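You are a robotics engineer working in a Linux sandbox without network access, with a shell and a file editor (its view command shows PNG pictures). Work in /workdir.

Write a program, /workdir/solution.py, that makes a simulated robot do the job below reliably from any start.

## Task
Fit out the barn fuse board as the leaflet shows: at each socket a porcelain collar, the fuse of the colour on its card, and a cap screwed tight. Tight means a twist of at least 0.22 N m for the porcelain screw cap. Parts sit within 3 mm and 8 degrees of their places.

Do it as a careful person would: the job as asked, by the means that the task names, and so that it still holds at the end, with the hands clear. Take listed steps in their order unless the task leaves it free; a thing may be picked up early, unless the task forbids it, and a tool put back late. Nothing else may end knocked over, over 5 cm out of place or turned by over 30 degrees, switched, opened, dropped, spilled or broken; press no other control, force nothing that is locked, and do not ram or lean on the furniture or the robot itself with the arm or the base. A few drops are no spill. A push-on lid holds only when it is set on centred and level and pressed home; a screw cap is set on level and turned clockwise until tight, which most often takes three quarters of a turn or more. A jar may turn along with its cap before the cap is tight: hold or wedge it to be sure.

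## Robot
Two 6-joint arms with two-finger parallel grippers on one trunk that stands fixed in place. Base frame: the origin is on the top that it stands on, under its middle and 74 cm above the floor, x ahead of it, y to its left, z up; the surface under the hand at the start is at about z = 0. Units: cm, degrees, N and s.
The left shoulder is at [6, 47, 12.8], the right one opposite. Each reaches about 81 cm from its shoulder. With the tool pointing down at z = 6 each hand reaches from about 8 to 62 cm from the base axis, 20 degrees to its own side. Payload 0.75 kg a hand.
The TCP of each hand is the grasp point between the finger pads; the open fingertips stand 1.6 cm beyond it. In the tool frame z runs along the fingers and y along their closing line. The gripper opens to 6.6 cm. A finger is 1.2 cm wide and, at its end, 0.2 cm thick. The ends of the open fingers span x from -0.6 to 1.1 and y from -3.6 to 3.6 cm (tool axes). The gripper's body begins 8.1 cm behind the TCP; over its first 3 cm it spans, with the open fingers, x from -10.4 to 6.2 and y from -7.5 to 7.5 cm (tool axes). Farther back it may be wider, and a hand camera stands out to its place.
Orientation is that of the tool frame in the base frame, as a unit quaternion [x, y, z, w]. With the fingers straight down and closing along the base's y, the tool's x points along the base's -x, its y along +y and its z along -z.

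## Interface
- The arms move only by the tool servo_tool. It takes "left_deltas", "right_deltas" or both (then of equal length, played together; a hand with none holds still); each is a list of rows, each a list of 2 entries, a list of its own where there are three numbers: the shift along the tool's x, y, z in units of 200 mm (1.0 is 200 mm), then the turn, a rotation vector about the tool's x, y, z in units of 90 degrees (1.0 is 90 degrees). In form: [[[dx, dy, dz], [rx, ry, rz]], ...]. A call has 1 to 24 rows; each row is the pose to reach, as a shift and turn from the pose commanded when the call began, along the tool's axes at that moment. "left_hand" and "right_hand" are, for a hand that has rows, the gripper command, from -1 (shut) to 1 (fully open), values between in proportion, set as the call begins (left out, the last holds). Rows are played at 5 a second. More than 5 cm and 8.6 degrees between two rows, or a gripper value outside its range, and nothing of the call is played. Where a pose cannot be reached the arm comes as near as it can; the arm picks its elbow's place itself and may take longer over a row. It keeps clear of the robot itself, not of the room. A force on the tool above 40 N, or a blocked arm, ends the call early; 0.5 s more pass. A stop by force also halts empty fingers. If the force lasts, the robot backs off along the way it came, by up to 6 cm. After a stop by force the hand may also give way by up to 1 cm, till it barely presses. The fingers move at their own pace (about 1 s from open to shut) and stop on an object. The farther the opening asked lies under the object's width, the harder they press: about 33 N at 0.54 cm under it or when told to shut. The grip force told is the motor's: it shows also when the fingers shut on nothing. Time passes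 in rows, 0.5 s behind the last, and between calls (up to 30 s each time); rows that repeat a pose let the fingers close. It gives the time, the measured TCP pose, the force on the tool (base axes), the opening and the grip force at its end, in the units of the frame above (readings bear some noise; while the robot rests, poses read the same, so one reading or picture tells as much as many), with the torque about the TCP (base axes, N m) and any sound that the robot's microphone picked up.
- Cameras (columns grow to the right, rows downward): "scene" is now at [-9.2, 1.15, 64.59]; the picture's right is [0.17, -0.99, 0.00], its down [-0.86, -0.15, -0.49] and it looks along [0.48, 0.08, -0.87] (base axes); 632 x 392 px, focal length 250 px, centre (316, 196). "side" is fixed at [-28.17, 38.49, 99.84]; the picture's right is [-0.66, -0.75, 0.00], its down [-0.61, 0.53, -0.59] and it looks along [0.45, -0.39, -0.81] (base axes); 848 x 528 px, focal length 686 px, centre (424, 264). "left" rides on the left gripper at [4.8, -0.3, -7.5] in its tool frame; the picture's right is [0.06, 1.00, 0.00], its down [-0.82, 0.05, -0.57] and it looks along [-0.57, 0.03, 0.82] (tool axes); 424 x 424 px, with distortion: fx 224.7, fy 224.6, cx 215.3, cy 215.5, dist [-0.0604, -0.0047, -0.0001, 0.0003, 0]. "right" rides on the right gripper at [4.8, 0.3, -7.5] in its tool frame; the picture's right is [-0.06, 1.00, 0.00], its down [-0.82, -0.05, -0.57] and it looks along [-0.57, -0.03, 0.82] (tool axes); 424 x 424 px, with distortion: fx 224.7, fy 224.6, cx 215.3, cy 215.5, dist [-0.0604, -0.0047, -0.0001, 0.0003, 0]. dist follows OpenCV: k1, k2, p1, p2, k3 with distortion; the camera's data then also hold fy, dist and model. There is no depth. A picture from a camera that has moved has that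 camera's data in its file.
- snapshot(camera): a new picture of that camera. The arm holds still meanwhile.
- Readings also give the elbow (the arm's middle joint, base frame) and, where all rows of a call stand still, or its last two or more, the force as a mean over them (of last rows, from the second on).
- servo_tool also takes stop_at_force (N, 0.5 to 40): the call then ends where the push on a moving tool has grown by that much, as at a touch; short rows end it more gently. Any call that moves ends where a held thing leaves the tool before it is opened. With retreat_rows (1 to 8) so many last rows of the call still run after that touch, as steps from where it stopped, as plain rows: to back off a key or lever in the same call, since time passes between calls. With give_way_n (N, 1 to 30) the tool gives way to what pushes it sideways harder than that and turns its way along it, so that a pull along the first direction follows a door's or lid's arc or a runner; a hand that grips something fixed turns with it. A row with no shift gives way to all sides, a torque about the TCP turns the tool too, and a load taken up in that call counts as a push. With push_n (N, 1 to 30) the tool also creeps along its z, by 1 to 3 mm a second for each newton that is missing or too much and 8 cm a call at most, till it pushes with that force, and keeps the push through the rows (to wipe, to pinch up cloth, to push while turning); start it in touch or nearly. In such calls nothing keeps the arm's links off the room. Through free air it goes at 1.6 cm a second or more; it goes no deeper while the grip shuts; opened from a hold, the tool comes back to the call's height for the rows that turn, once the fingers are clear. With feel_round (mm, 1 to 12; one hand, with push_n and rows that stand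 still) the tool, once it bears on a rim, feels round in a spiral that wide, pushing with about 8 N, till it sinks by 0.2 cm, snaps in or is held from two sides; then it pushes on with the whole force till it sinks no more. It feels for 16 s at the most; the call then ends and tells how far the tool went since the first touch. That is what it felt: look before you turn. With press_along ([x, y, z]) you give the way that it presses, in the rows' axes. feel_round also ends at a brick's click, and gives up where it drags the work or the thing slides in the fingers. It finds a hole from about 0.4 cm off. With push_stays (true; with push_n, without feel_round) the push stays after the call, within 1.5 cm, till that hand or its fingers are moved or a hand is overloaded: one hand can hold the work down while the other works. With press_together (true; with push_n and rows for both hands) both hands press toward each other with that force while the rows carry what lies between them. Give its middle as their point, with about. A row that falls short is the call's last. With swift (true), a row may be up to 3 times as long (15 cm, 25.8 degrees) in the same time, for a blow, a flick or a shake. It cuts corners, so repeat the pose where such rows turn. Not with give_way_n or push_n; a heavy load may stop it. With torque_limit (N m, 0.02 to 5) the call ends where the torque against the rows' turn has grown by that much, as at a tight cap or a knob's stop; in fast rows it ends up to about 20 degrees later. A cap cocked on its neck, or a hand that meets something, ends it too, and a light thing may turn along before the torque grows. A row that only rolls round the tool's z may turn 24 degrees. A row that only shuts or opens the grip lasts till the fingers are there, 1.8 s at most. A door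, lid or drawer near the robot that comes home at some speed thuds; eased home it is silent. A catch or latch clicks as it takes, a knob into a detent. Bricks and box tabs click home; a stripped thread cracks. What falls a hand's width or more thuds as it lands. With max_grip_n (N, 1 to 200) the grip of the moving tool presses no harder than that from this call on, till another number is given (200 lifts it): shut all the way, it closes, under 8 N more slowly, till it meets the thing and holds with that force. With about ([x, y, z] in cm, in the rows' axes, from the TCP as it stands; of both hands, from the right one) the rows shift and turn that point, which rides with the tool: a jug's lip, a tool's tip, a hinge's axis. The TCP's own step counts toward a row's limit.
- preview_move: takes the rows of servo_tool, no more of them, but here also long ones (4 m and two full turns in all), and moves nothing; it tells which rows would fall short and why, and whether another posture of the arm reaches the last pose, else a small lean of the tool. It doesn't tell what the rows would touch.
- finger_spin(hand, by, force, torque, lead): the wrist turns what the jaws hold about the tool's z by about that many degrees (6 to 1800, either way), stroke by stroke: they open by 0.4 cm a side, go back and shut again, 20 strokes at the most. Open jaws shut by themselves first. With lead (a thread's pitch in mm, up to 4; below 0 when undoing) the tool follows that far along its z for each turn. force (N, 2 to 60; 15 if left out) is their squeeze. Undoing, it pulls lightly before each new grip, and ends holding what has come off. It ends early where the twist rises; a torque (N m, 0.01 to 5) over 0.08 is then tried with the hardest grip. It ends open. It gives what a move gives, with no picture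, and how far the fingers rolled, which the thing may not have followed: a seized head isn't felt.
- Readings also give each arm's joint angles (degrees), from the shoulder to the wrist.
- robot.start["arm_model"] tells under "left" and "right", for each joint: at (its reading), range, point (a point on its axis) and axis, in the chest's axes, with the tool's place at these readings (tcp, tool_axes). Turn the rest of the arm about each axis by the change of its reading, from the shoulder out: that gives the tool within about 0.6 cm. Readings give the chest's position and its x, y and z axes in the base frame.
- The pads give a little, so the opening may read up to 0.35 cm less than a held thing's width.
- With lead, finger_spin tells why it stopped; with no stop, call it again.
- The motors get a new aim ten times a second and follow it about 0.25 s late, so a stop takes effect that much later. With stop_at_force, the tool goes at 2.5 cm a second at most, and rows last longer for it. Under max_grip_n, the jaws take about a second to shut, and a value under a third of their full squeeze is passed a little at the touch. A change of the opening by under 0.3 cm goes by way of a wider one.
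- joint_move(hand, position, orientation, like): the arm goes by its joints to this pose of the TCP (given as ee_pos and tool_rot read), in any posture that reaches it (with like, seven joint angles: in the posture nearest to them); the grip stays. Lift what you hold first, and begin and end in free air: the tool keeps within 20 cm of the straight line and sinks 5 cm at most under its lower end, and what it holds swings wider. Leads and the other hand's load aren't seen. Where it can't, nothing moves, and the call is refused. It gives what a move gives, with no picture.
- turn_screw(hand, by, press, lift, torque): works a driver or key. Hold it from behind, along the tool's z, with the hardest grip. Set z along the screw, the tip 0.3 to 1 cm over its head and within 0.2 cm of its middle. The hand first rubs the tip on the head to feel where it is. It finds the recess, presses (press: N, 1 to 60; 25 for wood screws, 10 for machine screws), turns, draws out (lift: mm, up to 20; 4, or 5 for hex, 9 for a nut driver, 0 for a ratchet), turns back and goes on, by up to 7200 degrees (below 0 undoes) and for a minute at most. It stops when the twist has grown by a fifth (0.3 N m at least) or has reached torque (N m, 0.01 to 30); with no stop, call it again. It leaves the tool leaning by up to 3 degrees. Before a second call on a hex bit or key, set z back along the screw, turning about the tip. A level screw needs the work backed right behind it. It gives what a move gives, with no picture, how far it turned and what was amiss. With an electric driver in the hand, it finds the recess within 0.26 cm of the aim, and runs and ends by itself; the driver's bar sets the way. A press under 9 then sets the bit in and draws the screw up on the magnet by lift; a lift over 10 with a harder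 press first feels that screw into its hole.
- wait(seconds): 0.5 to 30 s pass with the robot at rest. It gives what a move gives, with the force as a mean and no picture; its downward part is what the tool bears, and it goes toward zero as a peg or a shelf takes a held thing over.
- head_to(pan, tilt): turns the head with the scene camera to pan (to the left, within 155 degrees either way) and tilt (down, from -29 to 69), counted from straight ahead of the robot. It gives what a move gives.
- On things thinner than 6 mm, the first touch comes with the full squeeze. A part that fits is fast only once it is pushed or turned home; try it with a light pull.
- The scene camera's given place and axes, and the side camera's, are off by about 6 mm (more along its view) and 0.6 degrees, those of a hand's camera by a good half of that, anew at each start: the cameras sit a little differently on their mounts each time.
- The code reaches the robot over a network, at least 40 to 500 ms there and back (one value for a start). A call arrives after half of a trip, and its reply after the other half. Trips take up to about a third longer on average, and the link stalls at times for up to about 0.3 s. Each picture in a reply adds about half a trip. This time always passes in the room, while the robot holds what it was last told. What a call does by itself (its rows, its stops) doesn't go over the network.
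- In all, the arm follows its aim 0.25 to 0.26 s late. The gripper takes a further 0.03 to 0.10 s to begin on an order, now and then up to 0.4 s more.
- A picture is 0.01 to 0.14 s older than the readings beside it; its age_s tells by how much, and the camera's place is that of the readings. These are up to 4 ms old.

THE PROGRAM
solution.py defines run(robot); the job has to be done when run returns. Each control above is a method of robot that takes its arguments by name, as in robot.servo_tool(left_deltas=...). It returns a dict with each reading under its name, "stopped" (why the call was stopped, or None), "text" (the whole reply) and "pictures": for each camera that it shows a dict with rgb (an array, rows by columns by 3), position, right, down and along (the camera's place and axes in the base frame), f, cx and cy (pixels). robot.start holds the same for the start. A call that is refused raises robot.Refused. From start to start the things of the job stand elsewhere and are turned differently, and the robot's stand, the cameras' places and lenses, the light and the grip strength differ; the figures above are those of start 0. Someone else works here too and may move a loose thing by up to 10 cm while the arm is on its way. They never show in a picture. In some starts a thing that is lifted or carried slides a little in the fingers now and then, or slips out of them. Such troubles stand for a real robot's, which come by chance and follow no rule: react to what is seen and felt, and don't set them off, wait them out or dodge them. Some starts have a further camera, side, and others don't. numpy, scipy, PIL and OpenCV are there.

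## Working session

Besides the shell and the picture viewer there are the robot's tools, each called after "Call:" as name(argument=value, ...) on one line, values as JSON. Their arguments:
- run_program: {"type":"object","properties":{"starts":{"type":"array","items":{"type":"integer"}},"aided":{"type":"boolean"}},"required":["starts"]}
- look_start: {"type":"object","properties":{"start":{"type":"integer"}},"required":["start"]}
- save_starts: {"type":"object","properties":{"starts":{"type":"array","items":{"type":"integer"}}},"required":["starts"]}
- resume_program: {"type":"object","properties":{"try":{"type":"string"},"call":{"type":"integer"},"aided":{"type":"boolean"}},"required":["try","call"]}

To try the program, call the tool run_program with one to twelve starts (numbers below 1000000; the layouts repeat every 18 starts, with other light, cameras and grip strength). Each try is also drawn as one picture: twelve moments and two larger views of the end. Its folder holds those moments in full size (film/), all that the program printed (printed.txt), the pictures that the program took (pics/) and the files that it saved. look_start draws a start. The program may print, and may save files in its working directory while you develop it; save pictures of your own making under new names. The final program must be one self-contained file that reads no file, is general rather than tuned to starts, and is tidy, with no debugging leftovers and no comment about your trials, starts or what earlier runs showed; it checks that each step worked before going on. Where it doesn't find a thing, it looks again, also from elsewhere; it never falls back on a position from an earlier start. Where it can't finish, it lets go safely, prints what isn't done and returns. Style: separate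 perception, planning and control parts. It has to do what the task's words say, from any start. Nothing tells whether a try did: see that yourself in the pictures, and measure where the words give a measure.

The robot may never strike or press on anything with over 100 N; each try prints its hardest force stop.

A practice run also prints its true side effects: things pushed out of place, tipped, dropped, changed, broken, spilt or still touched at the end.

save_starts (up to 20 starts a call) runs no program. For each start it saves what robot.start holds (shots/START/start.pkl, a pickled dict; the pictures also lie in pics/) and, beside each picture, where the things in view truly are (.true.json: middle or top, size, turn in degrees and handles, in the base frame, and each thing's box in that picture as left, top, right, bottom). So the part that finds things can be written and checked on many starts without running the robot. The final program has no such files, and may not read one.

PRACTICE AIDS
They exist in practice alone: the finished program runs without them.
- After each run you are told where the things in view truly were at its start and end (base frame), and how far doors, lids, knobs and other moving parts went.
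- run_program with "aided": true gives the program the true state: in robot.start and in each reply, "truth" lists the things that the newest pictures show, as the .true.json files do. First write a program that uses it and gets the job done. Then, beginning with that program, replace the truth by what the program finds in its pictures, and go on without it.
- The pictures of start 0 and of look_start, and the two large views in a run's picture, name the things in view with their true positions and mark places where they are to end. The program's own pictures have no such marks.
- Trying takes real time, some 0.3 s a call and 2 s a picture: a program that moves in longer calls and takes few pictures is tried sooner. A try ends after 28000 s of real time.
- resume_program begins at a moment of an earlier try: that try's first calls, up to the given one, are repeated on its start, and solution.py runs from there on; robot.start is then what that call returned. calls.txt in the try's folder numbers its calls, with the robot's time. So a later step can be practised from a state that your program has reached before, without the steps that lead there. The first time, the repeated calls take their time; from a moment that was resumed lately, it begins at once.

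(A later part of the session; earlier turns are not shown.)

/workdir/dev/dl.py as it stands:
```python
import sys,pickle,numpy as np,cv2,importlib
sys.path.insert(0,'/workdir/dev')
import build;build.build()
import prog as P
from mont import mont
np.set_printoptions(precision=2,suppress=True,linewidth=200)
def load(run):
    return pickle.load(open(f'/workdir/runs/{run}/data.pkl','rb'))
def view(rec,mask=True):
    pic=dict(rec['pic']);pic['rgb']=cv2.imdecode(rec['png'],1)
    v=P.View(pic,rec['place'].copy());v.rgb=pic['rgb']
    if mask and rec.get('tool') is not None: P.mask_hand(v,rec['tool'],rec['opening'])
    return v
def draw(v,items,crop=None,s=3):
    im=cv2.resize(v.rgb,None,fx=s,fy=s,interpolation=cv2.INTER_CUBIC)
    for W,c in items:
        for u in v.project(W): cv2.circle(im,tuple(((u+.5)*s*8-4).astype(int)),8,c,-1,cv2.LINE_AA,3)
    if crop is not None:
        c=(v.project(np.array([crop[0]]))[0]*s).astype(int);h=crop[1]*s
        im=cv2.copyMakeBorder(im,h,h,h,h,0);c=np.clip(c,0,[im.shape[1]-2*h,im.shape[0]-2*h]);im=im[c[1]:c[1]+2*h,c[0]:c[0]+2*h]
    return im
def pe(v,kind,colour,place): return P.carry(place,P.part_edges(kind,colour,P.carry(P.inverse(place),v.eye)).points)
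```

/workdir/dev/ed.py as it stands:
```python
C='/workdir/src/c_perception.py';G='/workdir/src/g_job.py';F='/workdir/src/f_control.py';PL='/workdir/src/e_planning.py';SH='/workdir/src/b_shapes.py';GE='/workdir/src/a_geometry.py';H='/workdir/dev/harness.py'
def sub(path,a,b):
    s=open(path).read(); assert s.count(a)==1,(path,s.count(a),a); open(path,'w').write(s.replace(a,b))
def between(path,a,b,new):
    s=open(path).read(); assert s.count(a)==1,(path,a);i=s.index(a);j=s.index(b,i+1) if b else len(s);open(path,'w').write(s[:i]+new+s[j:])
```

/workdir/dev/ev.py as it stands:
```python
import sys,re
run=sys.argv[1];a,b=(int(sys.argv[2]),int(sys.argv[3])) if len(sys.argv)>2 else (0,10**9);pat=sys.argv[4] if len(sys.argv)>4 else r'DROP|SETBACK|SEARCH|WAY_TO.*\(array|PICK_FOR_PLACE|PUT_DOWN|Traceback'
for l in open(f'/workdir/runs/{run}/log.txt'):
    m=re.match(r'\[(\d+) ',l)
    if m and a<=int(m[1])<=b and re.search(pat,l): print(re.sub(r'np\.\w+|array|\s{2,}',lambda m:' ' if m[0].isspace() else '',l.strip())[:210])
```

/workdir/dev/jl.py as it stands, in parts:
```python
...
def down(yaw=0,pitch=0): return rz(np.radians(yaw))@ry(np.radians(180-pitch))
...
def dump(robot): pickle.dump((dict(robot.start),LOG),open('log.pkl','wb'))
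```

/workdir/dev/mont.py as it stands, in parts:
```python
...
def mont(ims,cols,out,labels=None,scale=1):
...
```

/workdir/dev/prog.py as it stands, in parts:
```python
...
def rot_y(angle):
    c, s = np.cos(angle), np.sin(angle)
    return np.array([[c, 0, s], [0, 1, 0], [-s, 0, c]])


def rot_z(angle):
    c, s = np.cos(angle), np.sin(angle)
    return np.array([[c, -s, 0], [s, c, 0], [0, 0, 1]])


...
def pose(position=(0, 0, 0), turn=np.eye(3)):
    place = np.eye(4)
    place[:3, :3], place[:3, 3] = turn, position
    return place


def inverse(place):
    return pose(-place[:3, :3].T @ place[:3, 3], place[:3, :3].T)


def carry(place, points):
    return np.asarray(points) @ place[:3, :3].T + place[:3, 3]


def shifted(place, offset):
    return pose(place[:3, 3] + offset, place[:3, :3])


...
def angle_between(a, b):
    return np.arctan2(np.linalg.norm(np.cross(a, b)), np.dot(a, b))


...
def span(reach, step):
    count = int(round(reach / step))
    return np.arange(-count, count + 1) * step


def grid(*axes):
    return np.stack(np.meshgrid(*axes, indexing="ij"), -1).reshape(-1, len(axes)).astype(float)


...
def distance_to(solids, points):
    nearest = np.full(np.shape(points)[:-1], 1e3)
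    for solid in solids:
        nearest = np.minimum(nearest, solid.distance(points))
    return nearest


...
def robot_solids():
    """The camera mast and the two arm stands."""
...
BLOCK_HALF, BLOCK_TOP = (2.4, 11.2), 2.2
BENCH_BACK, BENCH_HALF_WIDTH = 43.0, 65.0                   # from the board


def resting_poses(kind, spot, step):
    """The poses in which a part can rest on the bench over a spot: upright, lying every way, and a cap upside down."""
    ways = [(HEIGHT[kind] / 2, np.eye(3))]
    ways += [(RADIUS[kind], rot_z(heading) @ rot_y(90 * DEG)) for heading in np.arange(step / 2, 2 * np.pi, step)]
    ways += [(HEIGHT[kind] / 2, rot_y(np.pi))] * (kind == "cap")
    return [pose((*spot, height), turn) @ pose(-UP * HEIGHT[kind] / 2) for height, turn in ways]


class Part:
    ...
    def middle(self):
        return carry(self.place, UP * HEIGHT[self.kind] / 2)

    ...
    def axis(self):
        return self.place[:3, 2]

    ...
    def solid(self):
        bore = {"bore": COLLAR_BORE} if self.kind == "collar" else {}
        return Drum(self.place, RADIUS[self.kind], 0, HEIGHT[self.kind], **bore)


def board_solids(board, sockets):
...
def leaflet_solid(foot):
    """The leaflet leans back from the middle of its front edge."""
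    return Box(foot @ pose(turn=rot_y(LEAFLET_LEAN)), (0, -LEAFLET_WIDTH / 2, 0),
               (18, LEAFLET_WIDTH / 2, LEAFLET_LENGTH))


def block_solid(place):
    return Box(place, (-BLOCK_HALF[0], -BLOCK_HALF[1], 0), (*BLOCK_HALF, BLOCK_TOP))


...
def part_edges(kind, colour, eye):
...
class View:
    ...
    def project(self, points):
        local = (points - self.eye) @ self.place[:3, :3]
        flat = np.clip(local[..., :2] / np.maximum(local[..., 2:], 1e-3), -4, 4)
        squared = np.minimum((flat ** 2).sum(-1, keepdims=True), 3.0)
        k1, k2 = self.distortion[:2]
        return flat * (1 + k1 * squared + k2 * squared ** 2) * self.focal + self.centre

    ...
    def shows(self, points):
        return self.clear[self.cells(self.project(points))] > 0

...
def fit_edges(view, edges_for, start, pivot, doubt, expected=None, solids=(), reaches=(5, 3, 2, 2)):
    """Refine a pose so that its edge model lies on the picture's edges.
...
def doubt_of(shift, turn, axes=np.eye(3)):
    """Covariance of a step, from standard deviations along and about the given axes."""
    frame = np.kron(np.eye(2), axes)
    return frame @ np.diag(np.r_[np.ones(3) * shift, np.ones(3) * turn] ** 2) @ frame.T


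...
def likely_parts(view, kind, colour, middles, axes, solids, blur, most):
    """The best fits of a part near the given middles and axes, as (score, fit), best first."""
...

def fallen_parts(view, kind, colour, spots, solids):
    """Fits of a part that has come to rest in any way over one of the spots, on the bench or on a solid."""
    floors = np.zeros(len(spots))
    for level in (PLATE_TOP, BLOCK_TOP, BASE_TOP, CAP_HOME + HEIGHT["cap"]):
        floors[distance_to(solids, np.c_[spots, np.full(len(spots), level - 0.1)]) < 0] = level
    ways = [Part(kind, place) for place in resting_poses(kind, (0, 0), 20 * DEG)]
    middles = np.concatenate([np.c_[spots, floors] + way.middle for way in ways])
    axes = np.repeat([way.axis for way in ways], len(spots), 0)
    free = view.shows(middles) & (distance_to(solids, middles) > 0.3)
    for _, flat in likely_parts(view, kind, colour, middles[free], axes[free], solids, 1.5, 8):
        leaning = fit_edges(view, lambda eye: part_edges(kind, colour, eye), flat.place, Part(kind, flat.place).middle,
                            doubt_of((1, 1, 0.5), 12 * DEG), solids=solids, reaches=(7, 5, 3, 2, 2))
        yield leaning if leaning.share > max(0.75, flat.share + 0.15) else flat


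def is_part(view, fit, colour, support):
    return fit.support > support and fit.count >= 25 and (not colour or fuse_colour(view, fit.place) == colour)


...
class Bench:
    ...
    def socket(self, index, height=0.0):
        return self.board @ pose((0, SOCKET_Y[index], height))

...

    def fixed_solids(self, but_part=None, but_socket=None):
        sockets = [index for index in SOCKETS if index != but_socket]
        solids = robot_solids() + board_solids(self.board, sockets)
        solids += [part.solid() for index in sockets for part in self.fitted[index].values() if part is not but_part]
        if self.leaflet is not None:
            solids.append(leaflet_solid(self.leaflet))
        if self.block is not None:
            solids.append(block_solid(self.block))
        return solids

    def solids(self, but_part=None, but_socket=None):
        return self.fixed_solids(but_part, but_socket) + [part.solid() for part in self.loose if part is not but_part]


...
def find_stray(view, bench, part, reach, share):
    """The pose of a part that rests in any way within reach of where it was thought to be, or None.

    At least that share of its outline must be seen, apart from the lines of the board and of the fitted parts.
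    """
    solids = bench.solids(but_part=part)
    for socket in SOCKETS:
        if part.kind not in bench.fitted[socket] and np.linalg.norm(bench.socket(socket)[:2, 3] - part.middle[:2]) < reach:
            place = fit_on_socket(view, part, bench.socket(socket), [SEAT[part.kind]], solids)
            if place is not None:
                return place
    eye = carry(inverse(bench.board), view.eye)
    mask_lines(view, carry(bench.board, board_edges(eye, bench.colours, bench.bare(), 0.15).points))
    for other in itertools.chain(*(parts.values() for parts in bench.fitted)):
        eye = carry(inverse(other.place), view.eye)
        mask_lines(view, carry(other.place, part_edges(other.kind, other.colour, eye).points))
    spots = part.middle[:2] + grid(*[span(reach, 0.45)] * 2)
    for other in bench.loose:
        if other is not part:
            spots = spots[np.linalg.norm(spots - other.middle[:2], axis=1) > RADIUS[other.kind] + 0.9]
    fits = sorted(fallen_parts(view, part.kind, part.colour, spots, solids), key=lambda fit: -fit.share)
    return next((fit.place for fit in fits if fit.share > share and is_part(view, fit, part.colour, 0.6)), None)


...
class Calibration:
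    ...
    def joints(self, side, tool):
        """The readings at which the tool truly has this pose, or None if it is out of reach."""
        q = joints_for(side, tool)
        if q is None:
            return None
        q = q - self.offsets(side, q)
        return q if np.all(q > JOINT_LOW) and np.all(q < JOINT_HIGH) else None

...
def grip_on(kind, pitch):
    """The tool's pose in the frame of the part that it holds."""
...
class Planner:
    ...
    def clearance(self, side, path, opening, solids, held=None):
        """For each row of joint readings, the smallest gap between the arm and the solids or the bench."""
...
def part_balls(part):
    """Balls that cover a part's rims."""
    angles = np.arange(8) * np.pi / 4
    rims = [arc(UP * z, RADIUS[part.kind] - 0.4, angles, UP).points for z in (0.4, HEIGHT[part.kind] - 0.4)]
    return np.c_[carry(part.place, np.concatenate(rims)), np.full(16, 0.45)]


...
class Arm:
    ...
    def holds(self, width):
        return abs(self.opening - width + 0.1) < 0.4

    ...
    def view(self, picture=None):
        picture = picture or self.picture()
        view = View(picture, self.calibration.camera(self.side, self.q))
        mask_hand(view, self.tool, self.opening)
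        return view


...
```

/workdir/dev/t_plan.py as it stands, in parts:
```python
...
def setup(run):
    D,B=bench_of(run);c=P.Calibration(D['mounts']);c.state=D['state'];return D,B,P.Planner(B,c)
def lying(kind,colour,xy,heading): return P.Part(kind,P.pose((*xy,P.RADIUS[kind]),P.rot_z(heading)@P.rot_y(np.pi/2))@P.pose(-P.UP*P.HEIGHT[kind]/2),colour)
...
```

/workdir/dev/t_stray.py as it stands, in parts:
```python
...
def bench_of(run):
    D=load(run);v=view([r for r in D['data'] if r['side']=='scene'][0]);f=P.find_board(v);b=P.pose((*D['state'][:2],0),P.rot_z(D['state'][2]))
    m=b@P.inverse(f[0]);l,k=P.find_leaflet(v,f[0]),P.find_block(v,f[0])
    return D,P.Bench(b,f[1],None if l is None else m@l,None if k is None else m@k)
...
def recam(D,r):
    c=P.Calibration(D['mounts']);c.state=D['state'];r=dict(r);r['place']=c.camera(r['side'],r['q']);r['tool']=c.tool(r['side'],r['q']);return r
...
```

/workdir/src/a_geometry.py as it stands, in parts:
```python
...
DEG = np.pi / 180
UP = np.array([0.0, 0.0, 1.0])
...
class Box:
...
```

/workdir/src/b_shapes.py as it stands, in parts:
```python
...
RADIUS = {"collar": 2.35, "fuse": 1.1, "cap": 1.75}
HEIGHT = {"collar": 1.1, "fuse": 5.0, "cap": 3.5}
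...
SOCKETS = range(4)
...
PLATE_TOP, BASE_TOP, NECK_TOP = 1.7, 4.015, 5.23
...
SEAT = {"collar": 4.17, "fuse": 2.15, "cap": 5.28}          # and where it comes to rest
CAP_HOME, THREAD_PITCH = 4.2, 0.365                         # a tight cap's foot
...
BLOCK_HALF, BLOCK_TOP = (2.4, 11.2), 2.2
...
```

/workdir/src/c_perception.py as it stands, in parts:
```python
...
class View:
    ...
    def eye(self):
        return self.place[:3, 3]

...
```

View /workdir/v/a.png

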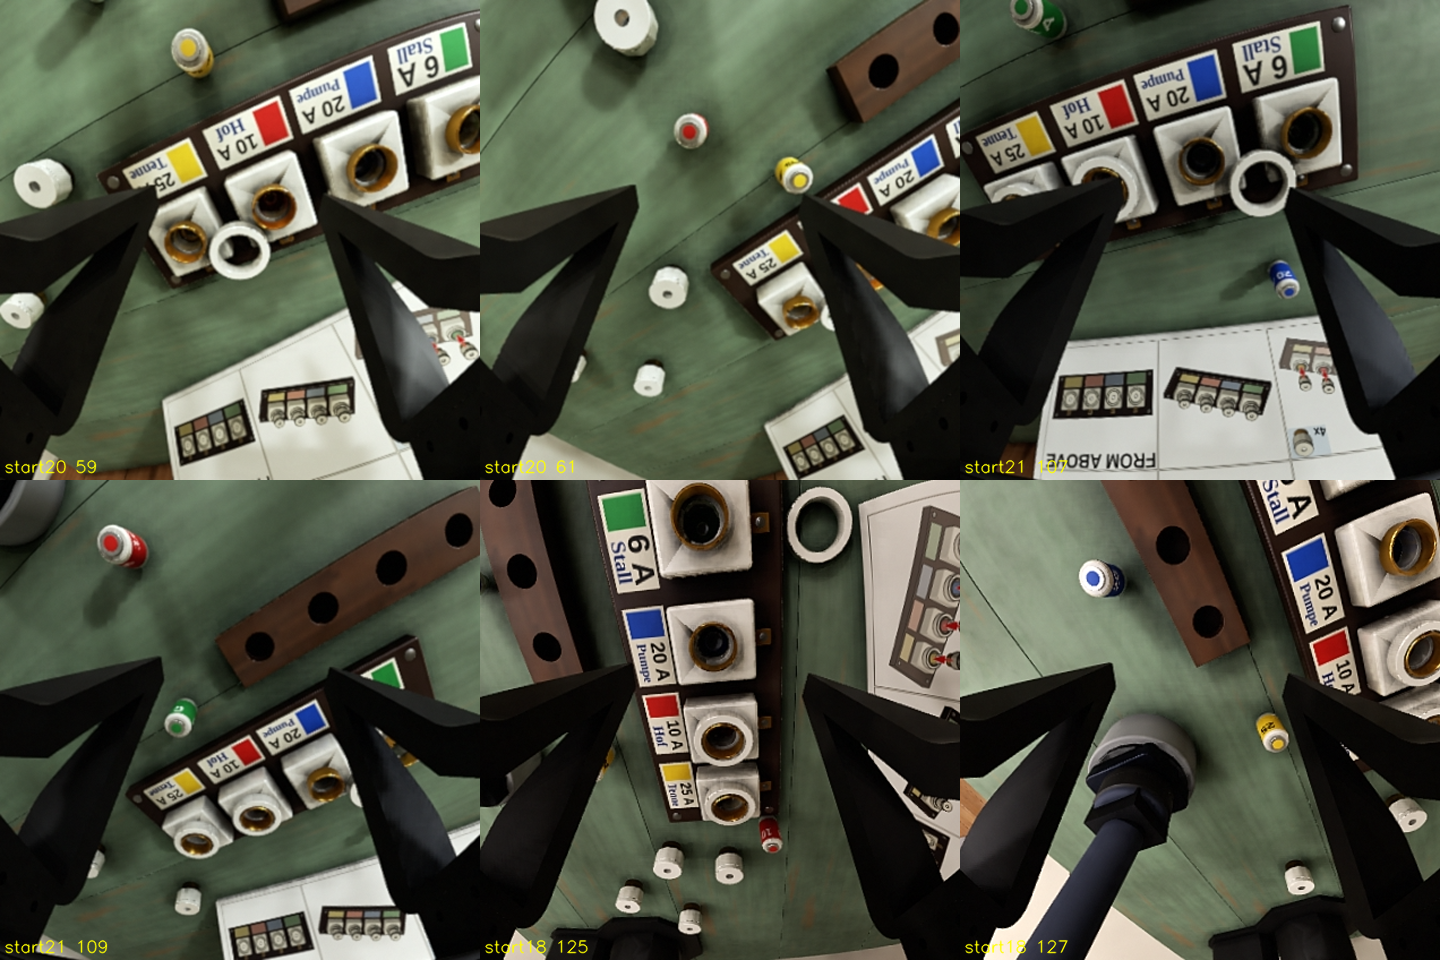

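```bash
cd /workdir/dev; python - <<'E'
from ed import *
between(C,'def fallen_parts(','def is_part(','''def fallen_parts(view, kind, colour, spots, perches, solids):
    """Fits of a part that has come to rest over one of the spots: on the bench, or on or against one of the perches."""
    floors = [np.c_[spots, np.full(len(spots), level)] for level in PERCH_LEVELS]
    floors = [floor[distance_to(perches, floor - 0.1 * UP) < RADIUS[kind] / 2] for floor in floors]
    floors = np.concatenate(floors + [np.c_[spots, np.zeros(len(spots))]])
    ways = [Part(kind, place) for place in resting_poses(kind, (0, 0), 20 * DEG)]
    middles = np.concatenate([floors + way.middle for way in ways])
    axes = np.repeat([way.axis for way in ways], len(floors), 0)
    free = view.shows(middles) & (distance_to(solids, middles) > 0.3)
    for _, flat in likely_parts(view, kind, colour, middles[free], axes[free], solids, 1.5, 8):
        yield flat
        part = Part(kind, flat.place)
        if distance_to(perches, part.middle) < 2.5:
            leaning = fit_edges(view, lambda eye: part_edges(kind, colour, eye), part.place, part.middle,
                                doubt_of((1, 1, 0.5), 12 * DEG), solids=solids, reaches=(7, 5, 3, 2, 2))
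            if leaning.share > max(0.75, flat.share + 0.15) and angle_between(leaning.place[:3, 2], part.axis) < 35 * DEG:
                yield leaning


''')
sub(C,"fallen_parts(view, part.kind, part.colour, spots, solids), key","fallen_parts(view, part.kind, part.colour, spots, bench.perches(), solids), key")
between(C,'    def fixed_solids(','    def solids(','''    def holds(self, spots, margin):
        """Which spots lie on the bench, by that margin."""
        x, y, _ = carry(inverse(self.board), np.c_[spots, np.zeros(len(spots))]).T
        return (spots[:, 0] > BENCH_FRONT + margin) & (x < BENCH_BACK - margin) & (np.abs(y) < BENCH_HALF_WIDTH - margin)

    def perches(self, but_part=None, but_socket=None):
        """The low solids: the board with what is fitted to it, and the block."""
        sockets = [index for index in SOCKETS if index != but_socket]
        solids = board_solids(self.board, sockets) + ([] if self.block is None else [block_solid(self.block)])
        return solids + [part.solid() for index in sockets for part in self.fitted[index].values() if part is not but_part]

    def fixed_solids(self, but_part=None, but_socket=None):
        solids = robot_solids() + [wall_solid(self.board)] + self.perches(but_part, but_socket)
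        return solids + ([] if self.leaflet is None else [leaflet_solid(self.leaflet)])

''')
sub(SH,'''BENCH_BACK, BENCH_HALF_WIDTH = 43.0, 65.0                   # from the board
''','''BENCH_FRONT = -16.0                                         # from the robot
BENCH_BACK, BENCH_HALF_WIDTH = 43.0, 65.0                   # from the board
PERCH_LEVELS = (PLATE_TOP, BLOCK_TOP, SEAT["collar"], CAP_HOME + HEIGHT["cap"])     # on which a fallen part may lie
''')
sub(SH,'''def block_solid(place):''','''def wall_solid(board):
    return Box(board, (BENCH_BACK - 1, -200, 0), (BENCH_BACK + 30, 200, 150))


def block_solid(place):''')
between(SH,'def resting_poses(','    return [pose((*spot, height)','''def resting_poses(kind, spot, step):
    """How a part can rest on the bench over a spot: upright, a fuse or cap lying every way, and a cap upside down."""
    ways = [(HEIGHT[kind] / 2, np.eye(3))]
    if kind != "collar":
        ways += [(RADIUS[kind], rot_z(heading) @ rot_y(90 * DEG)) for heading in np.arange(step / 2, 2 * np.pi, step)]
    if kind == "cap":
        ways += [(HEIGHT[kind] / 2, rot_y(np.pi))]
''')
sub(C,"    spots = part.middle[:2] + grid(*[span(reach, 0.45)] * 2)\n","    spots = part.middle[:2] + grid(*[span(reach, 0.45)] * 2)\n    spots = spots[bench.holds(spots, 0)]\n")
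E
cat > t_stray3.py <<'E'
from t_stray import *
import re
KIND=lambda n:'cap' if 'screw cap' in n else 'fuse' if 'cartridge' in n else 'collar' if 'collar' in n else None
def parts_of(r,B):
    B.loose=[];B.fitted=[{} for _ in range(4)];out=[]
    for t in r['truth']:
        k=KIND(t['name'])
        if not k: continue
        c=np.array(t['centre'],float);col=t['name'].split()[0] if k=='fuse' else None
        p=P.Part(k,P.pose(c-P.UP*P.HEIGHT[k]/2),col);p.t=t
        d=[np.linalg.norm(B.socket(i)[:2,3]-c[:2]) for i in range(4)];i=int(np.argmin(d))
        if d[i]<1.4 and t['tilt']<8 and c[2]>4: p.place=B.socket(i,c[2]-P.HEIGHT[k]/2);B.fitted[i][k]=p
        else: B.loose.append(p)
def cands(v,B,part,reach):
    got=[];ff=P.fallen_parts
    def spy(*a):
        for f in ff(*a): got.append(f);yield f
    P.fallen_parts=spy
    try: seat=P.find_stray(v,B,part,reach,2.0)
    finally: P.fallen_parts=ff
    return [f for f in got if P.is_part(v,f,part.colour,0.6)]
def one(a):
    run,ph=a;D,B=bench_of(run);out=[]
    recs=[r for r in D['data'] if r['caller']=='close_views']
    if len(recs)>30: recs=[r for i,r in enumerate(recs) if i%3==0 or any(KIND(t['name']) and (t['tilt']>5 or KIND(t['name'])=='collar' and t['centre'][2]>1) and np.linalg.norm(r['tool'][:2,3]-t['centre'][:2])<12 for t in r['truth'])]
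    for r in recs[ph::2]:
        r=recam(D,r);parts_of(r,B);v=view(r);d=r['tool'][:3,:3]@P.rot_y(-17*P.DEG)@P.UP;c=v.eye-d*v.eye[2]/d[2]
        if not B.holds(c[None,:2],5)[0]: continue
        allp=list(B.loose)
        for k,col in (('collar',None),('cap',None),('fuse',['green','blue','red','yellow'][r['n']%4])):
            for f in cands(view(r),B,P.Part(k,P.pose(c),col),16): out.append((run,r['n'],'FALSE',k,round(f.support,2),round(f.share,2),f.count,P.Part(k,f.place).middle.round(1),f.place[:3,2].round(2),None))
        for p in allp:
            odd=p.t['tilt']>5 or p.place[2,3]>.5
            if np.abs(p.middle-c)[:2].max()<12 and (odd or p.kind=='collar' or r['n']%3==0):
                W=P.part_balls(p)[:,:3]
                if v.shows(W).mean()<.9: continue
                B.loose=[x for x in allp if x is not p]
                F=sorted(cands(view(r),B,P.Part(p.kind,P.pose(p.middle*(1,1,0)),p.colour),4),key=lambda f:-f.share)
                f=F[0] if F else None
                m=f and P.Part(p.kind,f.place)
                tilt=f and np.degrees(np.arccos(m.axis[2]))
                ok=f and np.linalg.norm(m.middle-p.middle)<1.6 and (abs(tilt-p.t['tilt'])<12 or p.kind=='collar' and abs(180-tilt-p.t['tilt'])<12)
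                out.append((run,r['n'],'true' if ok else 'WRONG' if f else 'MISS',p.kind,f and round(f.support,2),f and round(f.share,2),f and f.count,m and m.middle.round(1),m and m.axis.round(2),(p.t['centre'],p.t['tilt'])))
    return out
if __name__=='__main__':
    cv2.setNumThreads(1)
    with Pool(2) as p: R=sum(p.map(one,[(f'{a}_start{s}',ph) for a in ('017','018') for s in (18,19,20,21) for ph in (0,1)],1),[])
    pickle.dump(R,open('/tmp/stray3.pkl','wb'))
    for k in P.KINDS:
        print(k,'true',sorted(float(r[5]) for r in R if r[3]==k and r[2]=='true'))
        print(k,'false',sorted((float(r[5]) for r in R if r[3]==k and r[2]=='FALSE'),reverse=True)[:25])
    for r in R:
        if r[2] in('WRONG','MISS') or r[2]=='FALSE' and r[5]>.66 or r[2]=='true' and r[5]<.72: print(*r)
E
time timeout 570 python t_stray3.py
```

```text
real	9m30.014s
user	0m0.755s
sys	0m0.095s
```

```bash
cd /workdir/dev; ps aux | grep -c "t_stray[3]"; grep -n "def perches\|def holds\|def wall_solid\|PERCH_LEVELS" ../src/*.py; python - <<'E'
from t_stray3 import *
import time
n=0
for a in ('017','018'):
    for s in (18,19,20,21):
        D=load(f'{a}_start{s}');print(a,s,len([r for r in D['data'] if r['caller']=='close_views']),end='; ')
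D,B=bench_of('018_start20');r=recam(D,[r for r in D['data'] if r['n']==59][0]);parts_of(r,B)
B.loose=[p for p in B.loose if not(p.kind=='collar' and p.middle[2]>3)]
for k,c in (('collar',None),('cap',None),('fuse','red')):
    t=time.time();F=cands(view(r),B,P.Part(k,P.pose((35,-6,0)),c),16);print(k,round(time.time()-t,1),[(round(f.share,2),P.Part(k,f.place).middle.round(1)) for f in F])
E
```

```text
0
../src/b_shapes.py:105:PERCH_LEVELS = (PLATE_TOP, BLOCK_TOP, SEAT["collar"], CAP_HOME + HEIGHT["cap"])     # on which a fallen part may lie
../src/b_shapes.py:171:def wall_solid(board):
../src/c_perception.py:352:    floors = [np.c_[spots, np.full(len(spots), level)] for level in PERCH_LEVELS]
../src/c_perception.py:455:    def holds(self, spots, margin):
../src/c_perception.py:460:    def perches(self, but_part=None, but_socket=None):
../src/f_control.py:130:    def holds(self, width):
017 18 0; 017 19 0; 017 20 0; 017 21 0; 018 18 72; 018 19 28; 018 20 39; 018 21 49; collar 1.0 [(np.float64(0.7), array([37.4, -3.1,  4.8])), (np.float64(0.3), array([40.2, -3.9,  0.6]))]
cap 4.1 []
fuse 4.7 [(np.float64(0.46), array([39.9, -3.4,  1.1]))]
```

```bash
cd /workdir/dev; sed -i "s/for a in ('017','018') for s/for a in ('018',) for s/" t_stray3.py; export OMP_NUM_THREADS=1 OPENBLAS_NUM_THREADS=1; sed -i 's/    def holds(self, spots, margin):/    def covers(self, spots, margin):/; s/bench.holds(spots, 0)/bench.covers(spots, 0)/' ../src/c_perception.py; sed -i 's/B.holds(/B.covers(/' t_stray3.py; (time python t_stray3.py) > /tmp/t3.out 2>&1 & sleep 560; cat /tmp/t3.out
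```

```text
collar true [0.6, 0.67, 0.68, 0.69, 0.73, 0.74, 0.77, 0.77, 0.81, 0.87, 0.93, 1.0, 1.0]
collar false [0.53, 0.42, 0.4, 0.34, 0.33, 0.33]
fuse true [0.75, 0.81, 0.82, 0.83, 0.83, 0.85, 0.85, 0.86, 0.87, 0.87, 0.89, 0.9, 0.91, 0.94, 0.95, 0.96, 0.98]
fuse false [0.27]
cap true [0.81, 0.91, 0.91, 0.92, 0.95, 0.96, 0.97, 1.0]
cap false [0.53, 0.53, 0.51, 0.49, 0.49, 0.47, 0.47, 0.47, 0.45, 0.45, 0.44, 0.44, 0.42, 0.41, 0.38, 0.38, 0.37, 0.37, 0.37, 0.36, 0.36, 0.34, 0.34, 0.34, 0.34]
018_start18 340 MISS collar None None None None None ([25.1, 16.1, 4.8], 180)
018_start18 131 true collar 0.77 0.68 61 [33.2 16.3  0.7] [-0.  0.  1.] ([33.3, 16.0, 0.6], 180)
018_start18 196 true collar 0.67 0.67 60 [33.2 16.2  0.6] [-0. -0.  1.] ([33.3, 16.0, 0.6], 180)
018_start18 556 MISS collar None None None None None ([25.1, 16.1, 4.8], 180)
018_start18 690 MISS collar None None None None None ([25.1, 16.1, 4.8], 180)
018_start20 59 true collar 0.8 0.69 61 [37.4 -3.1  4.8] [0. 0. 1.] ([37.5, -2.5, 4.8], 0)
018_start21 107 true collar 0.76 0.6 50 [37.8 12.7  4.8] [-0. -0.  1.] ([37.7, 12.6, 4.8], 0)

real	8m52.698s
user	16m9.783s
sys	0m23.560s
```

```bash
cd /workdir/dev; cat > t_flip.py <<'E'
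from t_stray3 import *
D,B=bench_of('018_start18');ims=[];lab=[]
for r in D['data']:
    if r['side']=='scene' or r['caller'] not in('pick','close_views','views_of'): continue
    for t in r['truth']:
        if 'collar' in t['name'] and np.linalg.norm(r['place'][:3,3]-t['centre'])<(19 if t['tilt']>90 else 13.5) and t['centre'][2]<1:
            v=view(recam(D,r))
            if v.shows(np.array([t['centre']]))[0]:
                c=v.project(np.array([t['centre']]))[0];h=int(3.4*225/np.linalg.norm(v.eye-t['centre']))
                im=cv2.getRectSubPix(v.rgb,(2*h,2*h),tuple(map(float,c)));ims.append(cv2.resize(im,(330,330),interpolation=cv2.INTER_CUBIC));lab.append(f"{r['n']} {t['tilt']}")
print(lab);mont(ims[:16],4,'/workdir/v/a.png',lab)
print([t for t in D['data'][-1]['truth'] if 'collar' in t['name']])
E
python t_flip.py
```

```text
['43 0', '46 0', '66 0', '69 0', '91 0', '94 0', '111 0', '114 0', '208 180', '218 0', '221 0', '239 180', '242 180']
[{'name': 'porcelain collar', 'centre': [25.0, 1.3, 4.8], 'size': [4.7, 4.7, 1.1], 'yaw': 151.0, 'tilt': 0, 'foot_top_z': [4.2, 5.3]}, {'name': 'porcelain collar', 'centre': [25.0, 8.7, 4.8], 'size': [4.7, 4.7, 1.1], 'yaw': -144.0, 'tilt': 0, 'foot_top_z': [4.2, 5.3]}, {'name': 'porcelain collar', 'centre': [25.1, 16.1, 4.8], 'size': [4.7, 4.7, 1.1], 'yaw': -75.0, 'tilt': 180, 'foot_top_z': [4.2, 5.3]}, {'name': 'porcelain collar', 'centre': [25.0, -6.0, 4.8], 'size': [4.7, 4.7, 1.1], 'yaw': 132.0, 'tilt': 0, 'foot_top_z': [4.2, 5.3]}]
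```

View /workdir/v/a.png

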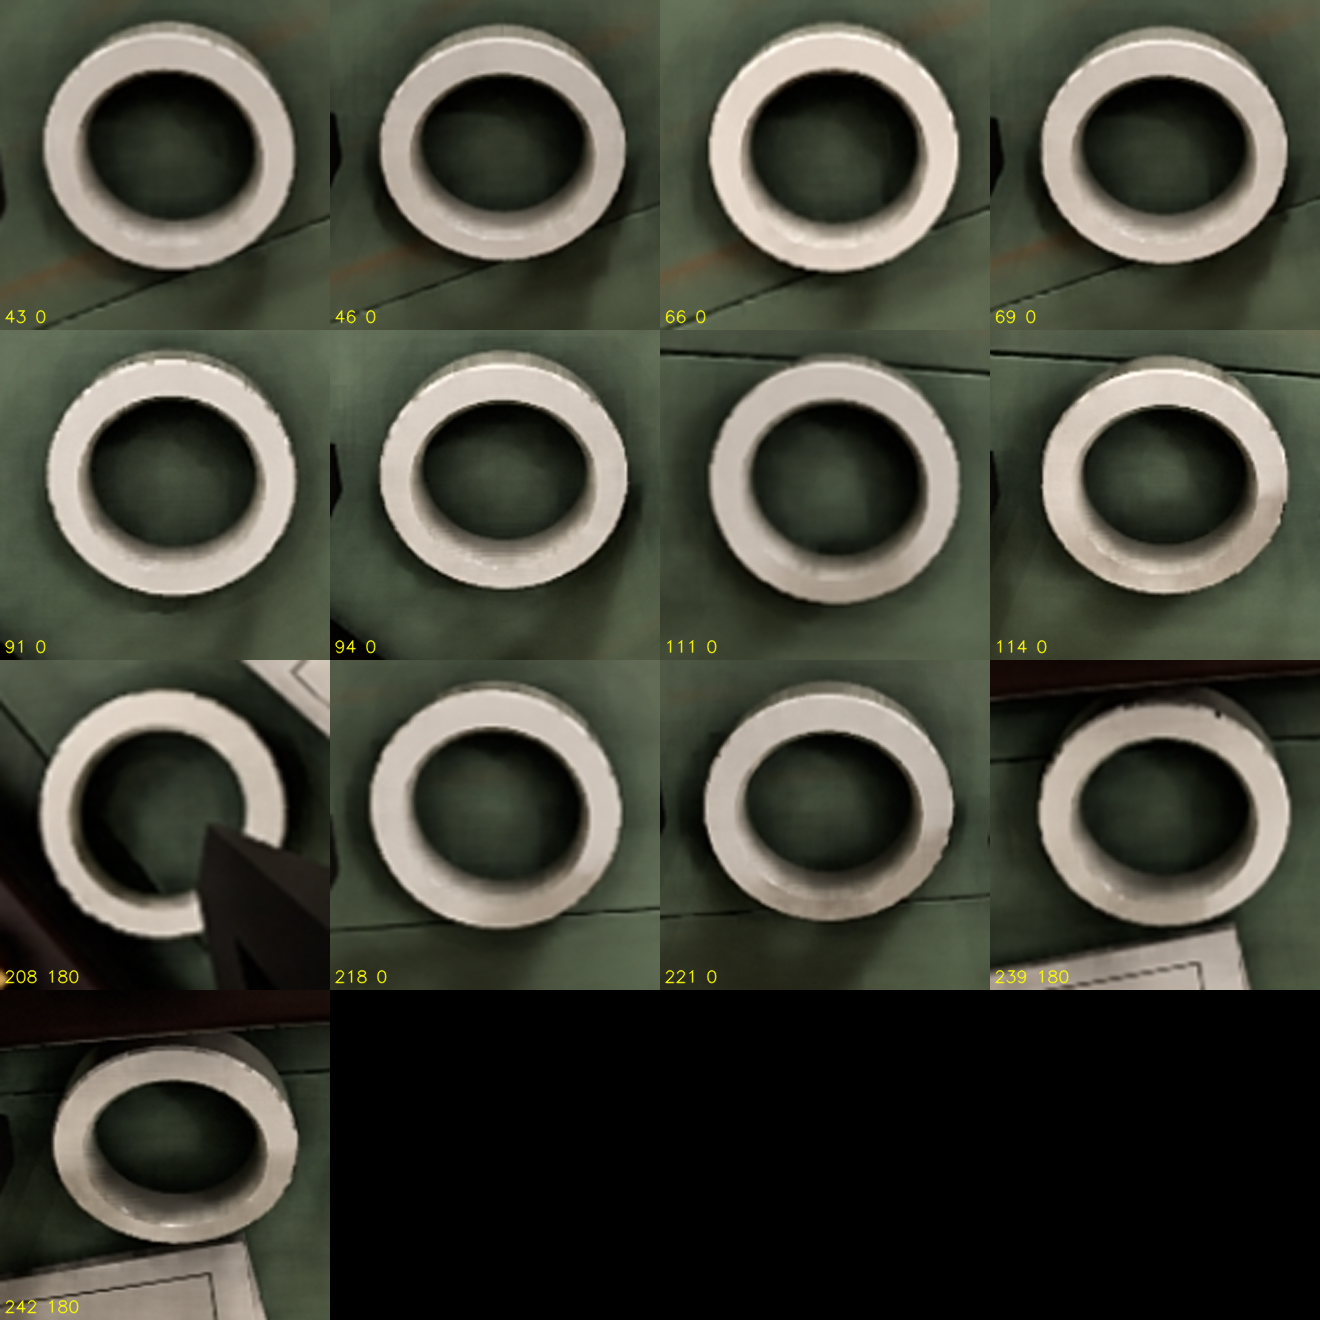

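```bash
cd /workdir/dev; export OMP_NUM_THREADS=1 OPENBLAS_NUM_THREADS=1; cat > t_mc.py <<'E'
from t_plan import *
def samples(B,rng,kind,n):
    S=B.fixed_solids();out=[]
    while len(out)<n:
        xy=P.carry(B.board,(rng.uniform(-22,18),rng.uniform(-22,22),0))[:2];h=rng.uniform(0,2*np.pi);d=P.rot_z(rng.uniform(0,2*np.pi))[:2,0]
        def mk(xy): return P.Part(kind,P.pose((*xy,0))) if kind=='collar' else lying(kind,'green' if kind=='fuse' else None,xy,h)
        def gap(p): b=P.part_balls(p);return (P.distance_to(S,b[:,:3])-b[:,3]).min()
        if gap(mk(xy))<0 or P.distance_to(S,mk(xy).middle)<1: continue
        for k in range(int(rng.uniform(0,12)/.2)):
            if gap(mk(xy+.2*d))<0: xy=xy-d*rng.uniform(0,1)*(rng.random()<.6);break
            xy=xy+.2*d
        if gap(mk(xy))>=0: out.append(mk(xy))
    return out
def best_gap(pl,B,p,g,op):
    best=-9
    for side in P.SIDES:
        steepest = np.arctan2(-p.place[2, 1], -p.place[2, 0]) - np.arctan2(g[1, 2], g[0, 2])
        tools = [p.place @ P.pose(turn=P.rot_z(steepest + h)) @ g for h in P.HEADINGS]
        for t in tools:
            if t[2, 2] < -0.4 and abs(t[2, 1]) < 0.2:
                path=[pl.calibration.joints(side,P.shifted(t,P.UP*z)) for z in (.2,2.3,4.6)]
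                if all(q is not None for q in path) and np.abs(path[0]-path[-1]).max()<45*P.DEG: best=max(best,pl.clearance(side,path,op,B.solids(but_part=p)).min())
    return best
def grips(kind):
    G={}
    if kind=='collar': return {f'p{a}':P.grip_on(kind,a*P.DEG) for a in (0,12,22,30,37,-22)}
    for a in (52,60,75,90,105,120,-52,-60,-75,-90,-105,-120,-128):
        G[f'p{a}']=P.grip_on(kind,a*P.DEG)
        if kind=='fuse' and abs(a)>65:
            G[f'p{a}hi']=P.shifted(G[f'p{a}'],P.UP*1.3);G[f'p{a}lo']=P.shifted(G[f'p{a}'],-P.UP*1.3)
    for s in (90,-90): G[f'ends{s}']=P.pose(P.UP*P.HEIGHT[kind]/2,P.rot((s*P.DEG,0,0)))@P.pose((-0.3,0,-1.0))
    return G
def one(s):
    D,B,pl=setup(f'015_start{s}');rng=np.random.default_rng(s);out=[]
    for kind in P.KINDS:
        for p in samples(B,rng,kind,25):
            B.loose=[p];out.append((kind,P.carry(P.inverse(B.board),p.middle),{(n,e):best_gap(pl,B,p,g,min(6.6,P.Part(kind,P.inverse(g)).width+e)) for n,g in grips(kind).items() for e in (2.1,.7)}))
    return out
if __name__=='__main__':
    with Pool(2) as p: R=sum(p.map(one,(26,27,28,29,30,31,32,33,35,36,37,38)),[])
    pickle.dump(R,open('/tmp/mc.pkl','wb'))
E
time python t_mc.py; python - <<'E'
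import pickle,numpy as np
R=pickle.load(open('/tmp/mc.pkl','rb'))
for kind in ('collar','fuse','cap'):
    Q=[r[2] for r in R if r[0]==kind];names=sorted({n for n,e in Q[0]})
    now=[n for n in names if n in('p0','p12','p22','p30','p37','p52','p60','p90','p-128','ends90')]
    def cov(ns,e,g): return np.mean([max(q[n,x] for n in ns for x in {e,2.1})>g for q in Q])
    print(kind,'now',[round(cov(now,e,g),3) for e,g in((2.1,.25),(.7,.25),(.7,-.1),(.7,-.4))],'all',[round(cov(names,e,g),3) for e,g in((2.1,.25),(.7,.25),(.7,-.1),(.7,-.4))],'reach',cov(names,.7,-8))
    ns=list(now)
    for k in range(4):
        n=max(names,key=lambda n:cov(ns+[n],.7,-.1)+cov(ns+[n],2.1,.25));ns.append(n);print('  +',n,[round(cov(ns,e,g),3) for e,g in((2.1,.25),(.7,.25),(.7,-.1),(.7,-.4))])
E
```

```text
collar now [np.float64(0.997), np.float64(0.997), np.float64(1.0), np.float64(1.0)] all [np.float64(0.997), np.float64(0.997), np.float64(1.0), np.float64(1.0)] reach 1.0
  + p-22 [np.float64(0.997), np.float64(0.997), np.float64(1.0), np.float64(1.0)]
  + p-22 [np.float64(0.997), np.float64(0.997), np.float64(1.0), np.float64(1.0)]
  + p-22 [np.float64(0.997), np.float64(0.997), np.float64(1.0), np.float64(1.0)]
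  + p-22 [np.float64(0.997), np.float64(0.997), np.float64(1.0), np.float64(1.0)]
fuse now [np.float64(0.887), np.float64(0.933), np.float64(0.973), np.float64(0.98)] all [np.float64(0.947), np.float64(0.967), np.float64(0.997), np.float64(1.0)] reach 1.0
  + p105lo [np.float64(0.917), np.float64(0.95), np.float64(0.983), np.float64(0.987)]
  + p-75 [np.float64(0.927), np.float64(0.96), np.float64(0.997), np.float64(0.997)]
  + ends-90 [np.float64(0.94), np.float64(0.96), np.float64(0.997), np.float64(0.997)]
  + p-105 [np.float64(0.947), np.float64(0.96), np.float64(0.997), np.float64(0.997)]
cap now [np.float64(0.92), np.float64(0.96), np.float64(0.983), np.float64(0.997)] all [np.float64(0.957), np.float64(0.977), np.float64(0.997), np.float64(1.0)] reach 1.0
  + p-105 [np.float64(0.93), np.float64(0.97), np.float64(0.993), np.float64(1.0)]
  + p-60 [np.float64(0.95), np.float64(0.977), np.float64(0.993), np.float64(1.0)]
  + ends-90 [np.float64(0.953), np.float64(0.977), np.float64(0.997), np.float64(1.0)]
  + p-75 [np.float64(0.957), np.float64(0.977), np.float64(0.997), np.float64(1.0)]
real	4m30.650s
user	8m12.770s
sys	0m1.698s
```

```bash
cd /workdir/dev; grep -h "WAY_TO_SOCKET.* 3\.[0-9] (" ../runs/018_*/log.txt | cut -c1-200 | head; echo; python ev.py 018_start20 480 512 '.' | grep -v "fit likely" | cut -c1-190
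```

```text
[490 1061s] WAY_TO_SOCKET cap [ 27.2 -34.8   1.8] 3.0 (array([21.,  0.,  0.]), array([0., 0., 1.]))
[509 1106s] WAY_TO_SOCKET cap [ 27.4 -34.9   1.8] 3.0 (array([21.,  0.,  0.]), array([0., 0., 1.]))
[531 1159s] WAY_TO_SOCKET cap [ 27.3 -34.9   1.8] 3.0 (array([18.,  0.,  0.]), array([0., 0., 1.]))

[480 1045s] move l 0.74 to [35.2 15.6 10.8] err [-0.03 -0.01 -0.04] dq [ 0.1 0.17 1.16 0.42 -1.64 0.04] eq [ 0.01 -0.09 0.21 -0.1 -0.26 -0.03]
[481 1045s] fit fit_part sup 1.00 n 64 [-0. 0. 0.] [ 0.1 -0.2 -0. ]
[481 1045s] SEE_HELD green fuse [ 0.14 -0.02 4.91] [0.2 0.1] world [35.07 15.62 8.34] [-0.3 -0.1] ([35.0, 16.1, 8.2], 0)
[481 1045s] fit see_board sup 1.00 n 191 [-0.02 0.06 0.17] [ 0.3 -0.6 0.2]
[482 1048s] move l 1.20 to [35.2 15.6 9.6] err [-0.02 -0.03 0.06] dq [ 0.08 0.85 1.13 -0.12 -1.8 0.19] eq [-0.01 -0.07 -0.02 -0.09 0.02 -0.16]
[482 1048s] PRESS_IN True 4.53 [-0.02 -0.03 4.59] [-0.5, -0.7, 1.9]
[483 1051s] move l 2.89 to [35.2 15.6 6.7] err [ 0.08 -0.03 0.44] dq [ 0.01 2.08 2.75 0.1 -4.76 0.15] eq [ 0.01 -0.37 -0.35 0.1 0.46 0.08]
[483 1051s] PRESS_IN True 2.15 [ 0.11 -0.03 2.14] [-1.0, 1.3, 13.7]
[484 1052s] move l 0.03 to [35.3 15.6 7.2] err [-0.01 -0.02 -0.02] dq [ 0. -0.02 -0.03 0.03 0.05 0. ] eq [-0.03 0. 0.03 0.01 -0.07 0.09]
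[485 1054s] grip 3.4000000000000004 -> 3.35 0.2
[486 1055s] move l 2.60 to [35.3 15.7 9.7] err [ 0.04 -0.06 0.08] dq [ 0. -1.81 -2.56 0.01 4.36 0.04] eq [ 0.01 -0.09 -0.04 -0.06 -0.15 0.22]
[487 1055s] fit fit_on_socket sup 0.80 n 44 [-0.01 0.05 0.13] [-2. 1.7 -0. ]
[487 1055s] SEE_FITTED True green fuse [-0.13 -0.08 2.28] [1.7 2. ] ([35.1, 16.1, 4.7], 0)
[487 1055s] STEP survey
[488 1060s] move l 33.51 to [27.2 45.7 22.1] err [-0.03 -0.03 -0. ] dq [ 48.76 -46. 26.65 -6.04 18.7 48.26] eq [-0.27 -0.23 0.16 0.21 -0.21 -0.34]
[490 1061s] SURVEY [('cap', 26, -16), ('cap', 35, -28), ('cap', 27, -35), ('cap', 8, -3)]
[490 1061s] STEP fit cap 0
[490 1061s] PICK_FOR_SOCKET cap ('left', (3.1), 22)
[490 1061s] WAY_TO_SOCKET cap [ 26. -15.8 1.8] 3.1 None
[490 1061s] PICK_FOR_SOCKET cap ('right', (6.8), 37)
[490 1061s] WAY_TO_SOCKET cap [ 35.4 -28.3 1.8] 6.8 None
[490 1061s] PICK_FOR_SOCKET cap ('right', (7.1), 37)
[490 1061s] WAY_TO_SOCKET cap [ 27.2 -34.8 1.8] 3.0 (([21., 0., 0.]), ([0., 0., 1.]))
[490 1061s] PICK_FOR_SOCKET cap ('left', (0.8), 0)
[490 1061s] WAY_TO_SOCKET cap [ 8.5 -3.5 1.8] 0.8 None
[490 1061s] STEP pick ('cap', ([ 8.5, -3.5, 1.8]))
[490 1061s] PICK_FOR_SOCKET cap ('left', (0.8), 0)
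[492 1078s] move l 54.71 to [ 8.5 -3.5 6.9] err [0.02 0. 0. ] dq [-88.56 62.55 -47.78 5.34 -13.55 -54.33] eq [ 0.01 -0.16 0.28 0.05 -0.34 0.15]
[493 1078s] SEE_LOOSE cap [ 8.38 -3.6 1.56] [-0. -0. 1.] ([8.4, -3.2, 1.7], 0)
[494 1080s] move l 1.41 to [ 8.4 -3.6 5.5] err [ 0.06 0.07 -0.12] dq [-0.13 1.07 0.9 -0.06 -1.79 -0.33] eq [ 0.16 0.2 -0.12 -0.23 0.28 -0. ]
[495 1082s] move l 1.83 to [ 8.4 -3.6 3.6] err [ 0.06 -0.04 -0.1 ] dq [-0.16 1.09 1.74 0.23 -3.19 -0. ] eq [-0.01 0.18 -0.12 0.21 -0.02 -0.1 ]
[496 1082s] SEE_LOOSE cap [ 8.42 -3.61 1.42] [ 0. -0. 1.] ([8.4, -3.2, 1.7], 0)
[497 1083s] move l 0.35 to [ 8.4 -3.6 3.1] err [ 0.07 -0.02 0.05] dq [ 0.11 0.21 0.31 -0.26 -0.29 0.16] eq [ 0.12 -0.02 -0.07 -0.12 0.05 0.21]
[498 1085s] grip 0 -> 3.47 25.9
[499 1087s] move l 3.45 to [ 8.5 -3.6 6.5] err [-0.06 -0.06 -0.05] dq [ 0. -2.22 -2.96 0.03 5.18 -0.01] eq [-0.06 0.22 -0.28 -0.03 0.15 0.14]
[500 1087s] fit fit_part sup 0.52 n 13 [ 0.34 0.36 -1.18] [ 7. 2.8 -0.3]
[500 1087s] fit fit_part sup 0.30 n 6 [ 0.07 -0.12 -0.27] [-0.9 -1.7 0.4]
[500 1087s] SETBACK ('the cap is not seen in the fingers',) ['g', 'pick', 'g', 'see_held']
[500 1087s] PRINT Setback: the cap is not seen in the fingers.
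[500 1087s] STEP recover
[501 1088s] REPLY servo_tool stopped in row 1 (left hand): the held thing left the tool; the commanded pose is now the measured one ["left joints allow a turn about the tool's z of: [140.0, 
[501 1088s] grip 0 -> 0.02 20.2
[502 1090s] move l 6.49 to [ 8.5 -3.8 13. ] err [ 0.01 -0.02 1.08] dq [ 0. -2.42 -8.4 0.03 10.82 -0.03] eq [ 0.03 -1.03 -0.31 -0.06 0.26 -0.02]
[502 1090s] STEP search ('cap', ([ 8.4, -3.7, 4.8]))
[504 1093s] move l 0.63 to [ 8.9 -3.8 14.6] err [ 0.03 -0.01 0.04] dq [ 2.02 7.29 -13.24 -4.15 13.55 19.61] eq [-0.01 0.05 -0.17 0.1 0.13 -0.21]
[505 1093s] fit fallen_parts sup 1.00 n 52 [ 0. -0.01 0.09] [-1.5 -1.1 0. ]
[505 1093s] fit fallen_parts sup 0.52 n 11 [ 0.02 -0.07 0.36] [-7.2 -0.1 0.5]
[505 1093s] fit fallen_parts sup 0.27 n 9 [-0.09 0.01 0.01] [-1.2 -3.8 0. ]
[505 1093s] fit fallen_parts sup 0.57 n 40 [-0.18 0.16 -0.57] [30.5 17.3 -2.4]
[505 1093s] fit fallen_parts sup 0.32 n 26 [-0.08 -0.01 0.54] [34.7 5.3 7.2]
[505 1093s] fit fallen_parts sup 0.32 n 26 [-0.26 0.05 0.71] [-12.1 35.7 -11.4]
[505 1093s] fit fallen_parts sup 0.62 n 44 [-0.25 -0.23 -1.2 ] [-4.8 36.1 -6.4]
[505 1093s] fit fallen_parts sup 0.20 n 13 [-0.15 0.08 0.19] [ 4.5 -0.2 0.7]
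[505 1093s] SEARCH cap [ 8.41 -3.72 4.84] -> (([ 8.7 , -3.34, 1.71]), ([-0., 0., 1.]), ([8.8, -2.8, 1.7], 0))
[505 1093s] STEP survey ('cap', ([ 8.7, -3.3, 1.7]))
[507 1105s] move l 53.36 to [27.2 45.7 22.1] err [ 0.01 -0.04 -0.07] dq [ 86.71 -67.23 70.69 -1.19 -10.96 35.11] eq [-0.11 0.23 -0.02 -0.01 0.1 -0.32]
[509 1106s] SURVEY [('cap', 9, -3), ('cap', 36, -28), ('cap', 27, -35), ('cap', 26, -16)]
[509 1106s] STEP fit cap 0
[509 1106s] PICK_FOR_SOCKET cap ('left', (1.1), 0)
[509 1106s] WAY_TO_SOCKET cap [ 8.7 -3.3 1.7] 1.1 None
[509 1106s] PICK_FOR_SOCKET cap ('right', (6.8), 37)
[509 1106s] WAY_TO_SOCKET cap [ 35.7 -28.4 1.8] 6.8 None
[509 1106s] PICK_FOR_SOCKET cap ('right', (7.1), 37)
[509 1106s] WAY_TO_SOCKET cap [ 27.4 -34.9 1.8] 3.0 (([21., 0., 0.]), ([0., 0., 1.]))
[509 1106s] PICK_FOR_SOCKET cap ('left', (3.5), 22)
[509 1106s] WAY_TO_SOCKET cap [ 26.2 -15.9 1.8] 3.5 None
[509 1106s] STEP pick ('cap', ([ 8.7, -3.3, 1.7]))
[509 1106s] PICK_FOR_SOCKET cap ('left', (1.1), 0)
[511 1123s] move l 54.49 to [ 8.7 -3.3 6.9] err [-0.1 0.04 0.06] dq [-88.55 61.59 -46.6 5.73 -14.65 -56.11] eq [-0.11 -0.32 0.44 -0.01 -0.4 0.14]
[512 1123s] SEE_LOOSE cap [ 8.77 -3.19 1.52] [-0. -0. 1.] ([8.8, -2.8, 1.7], 0)
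```

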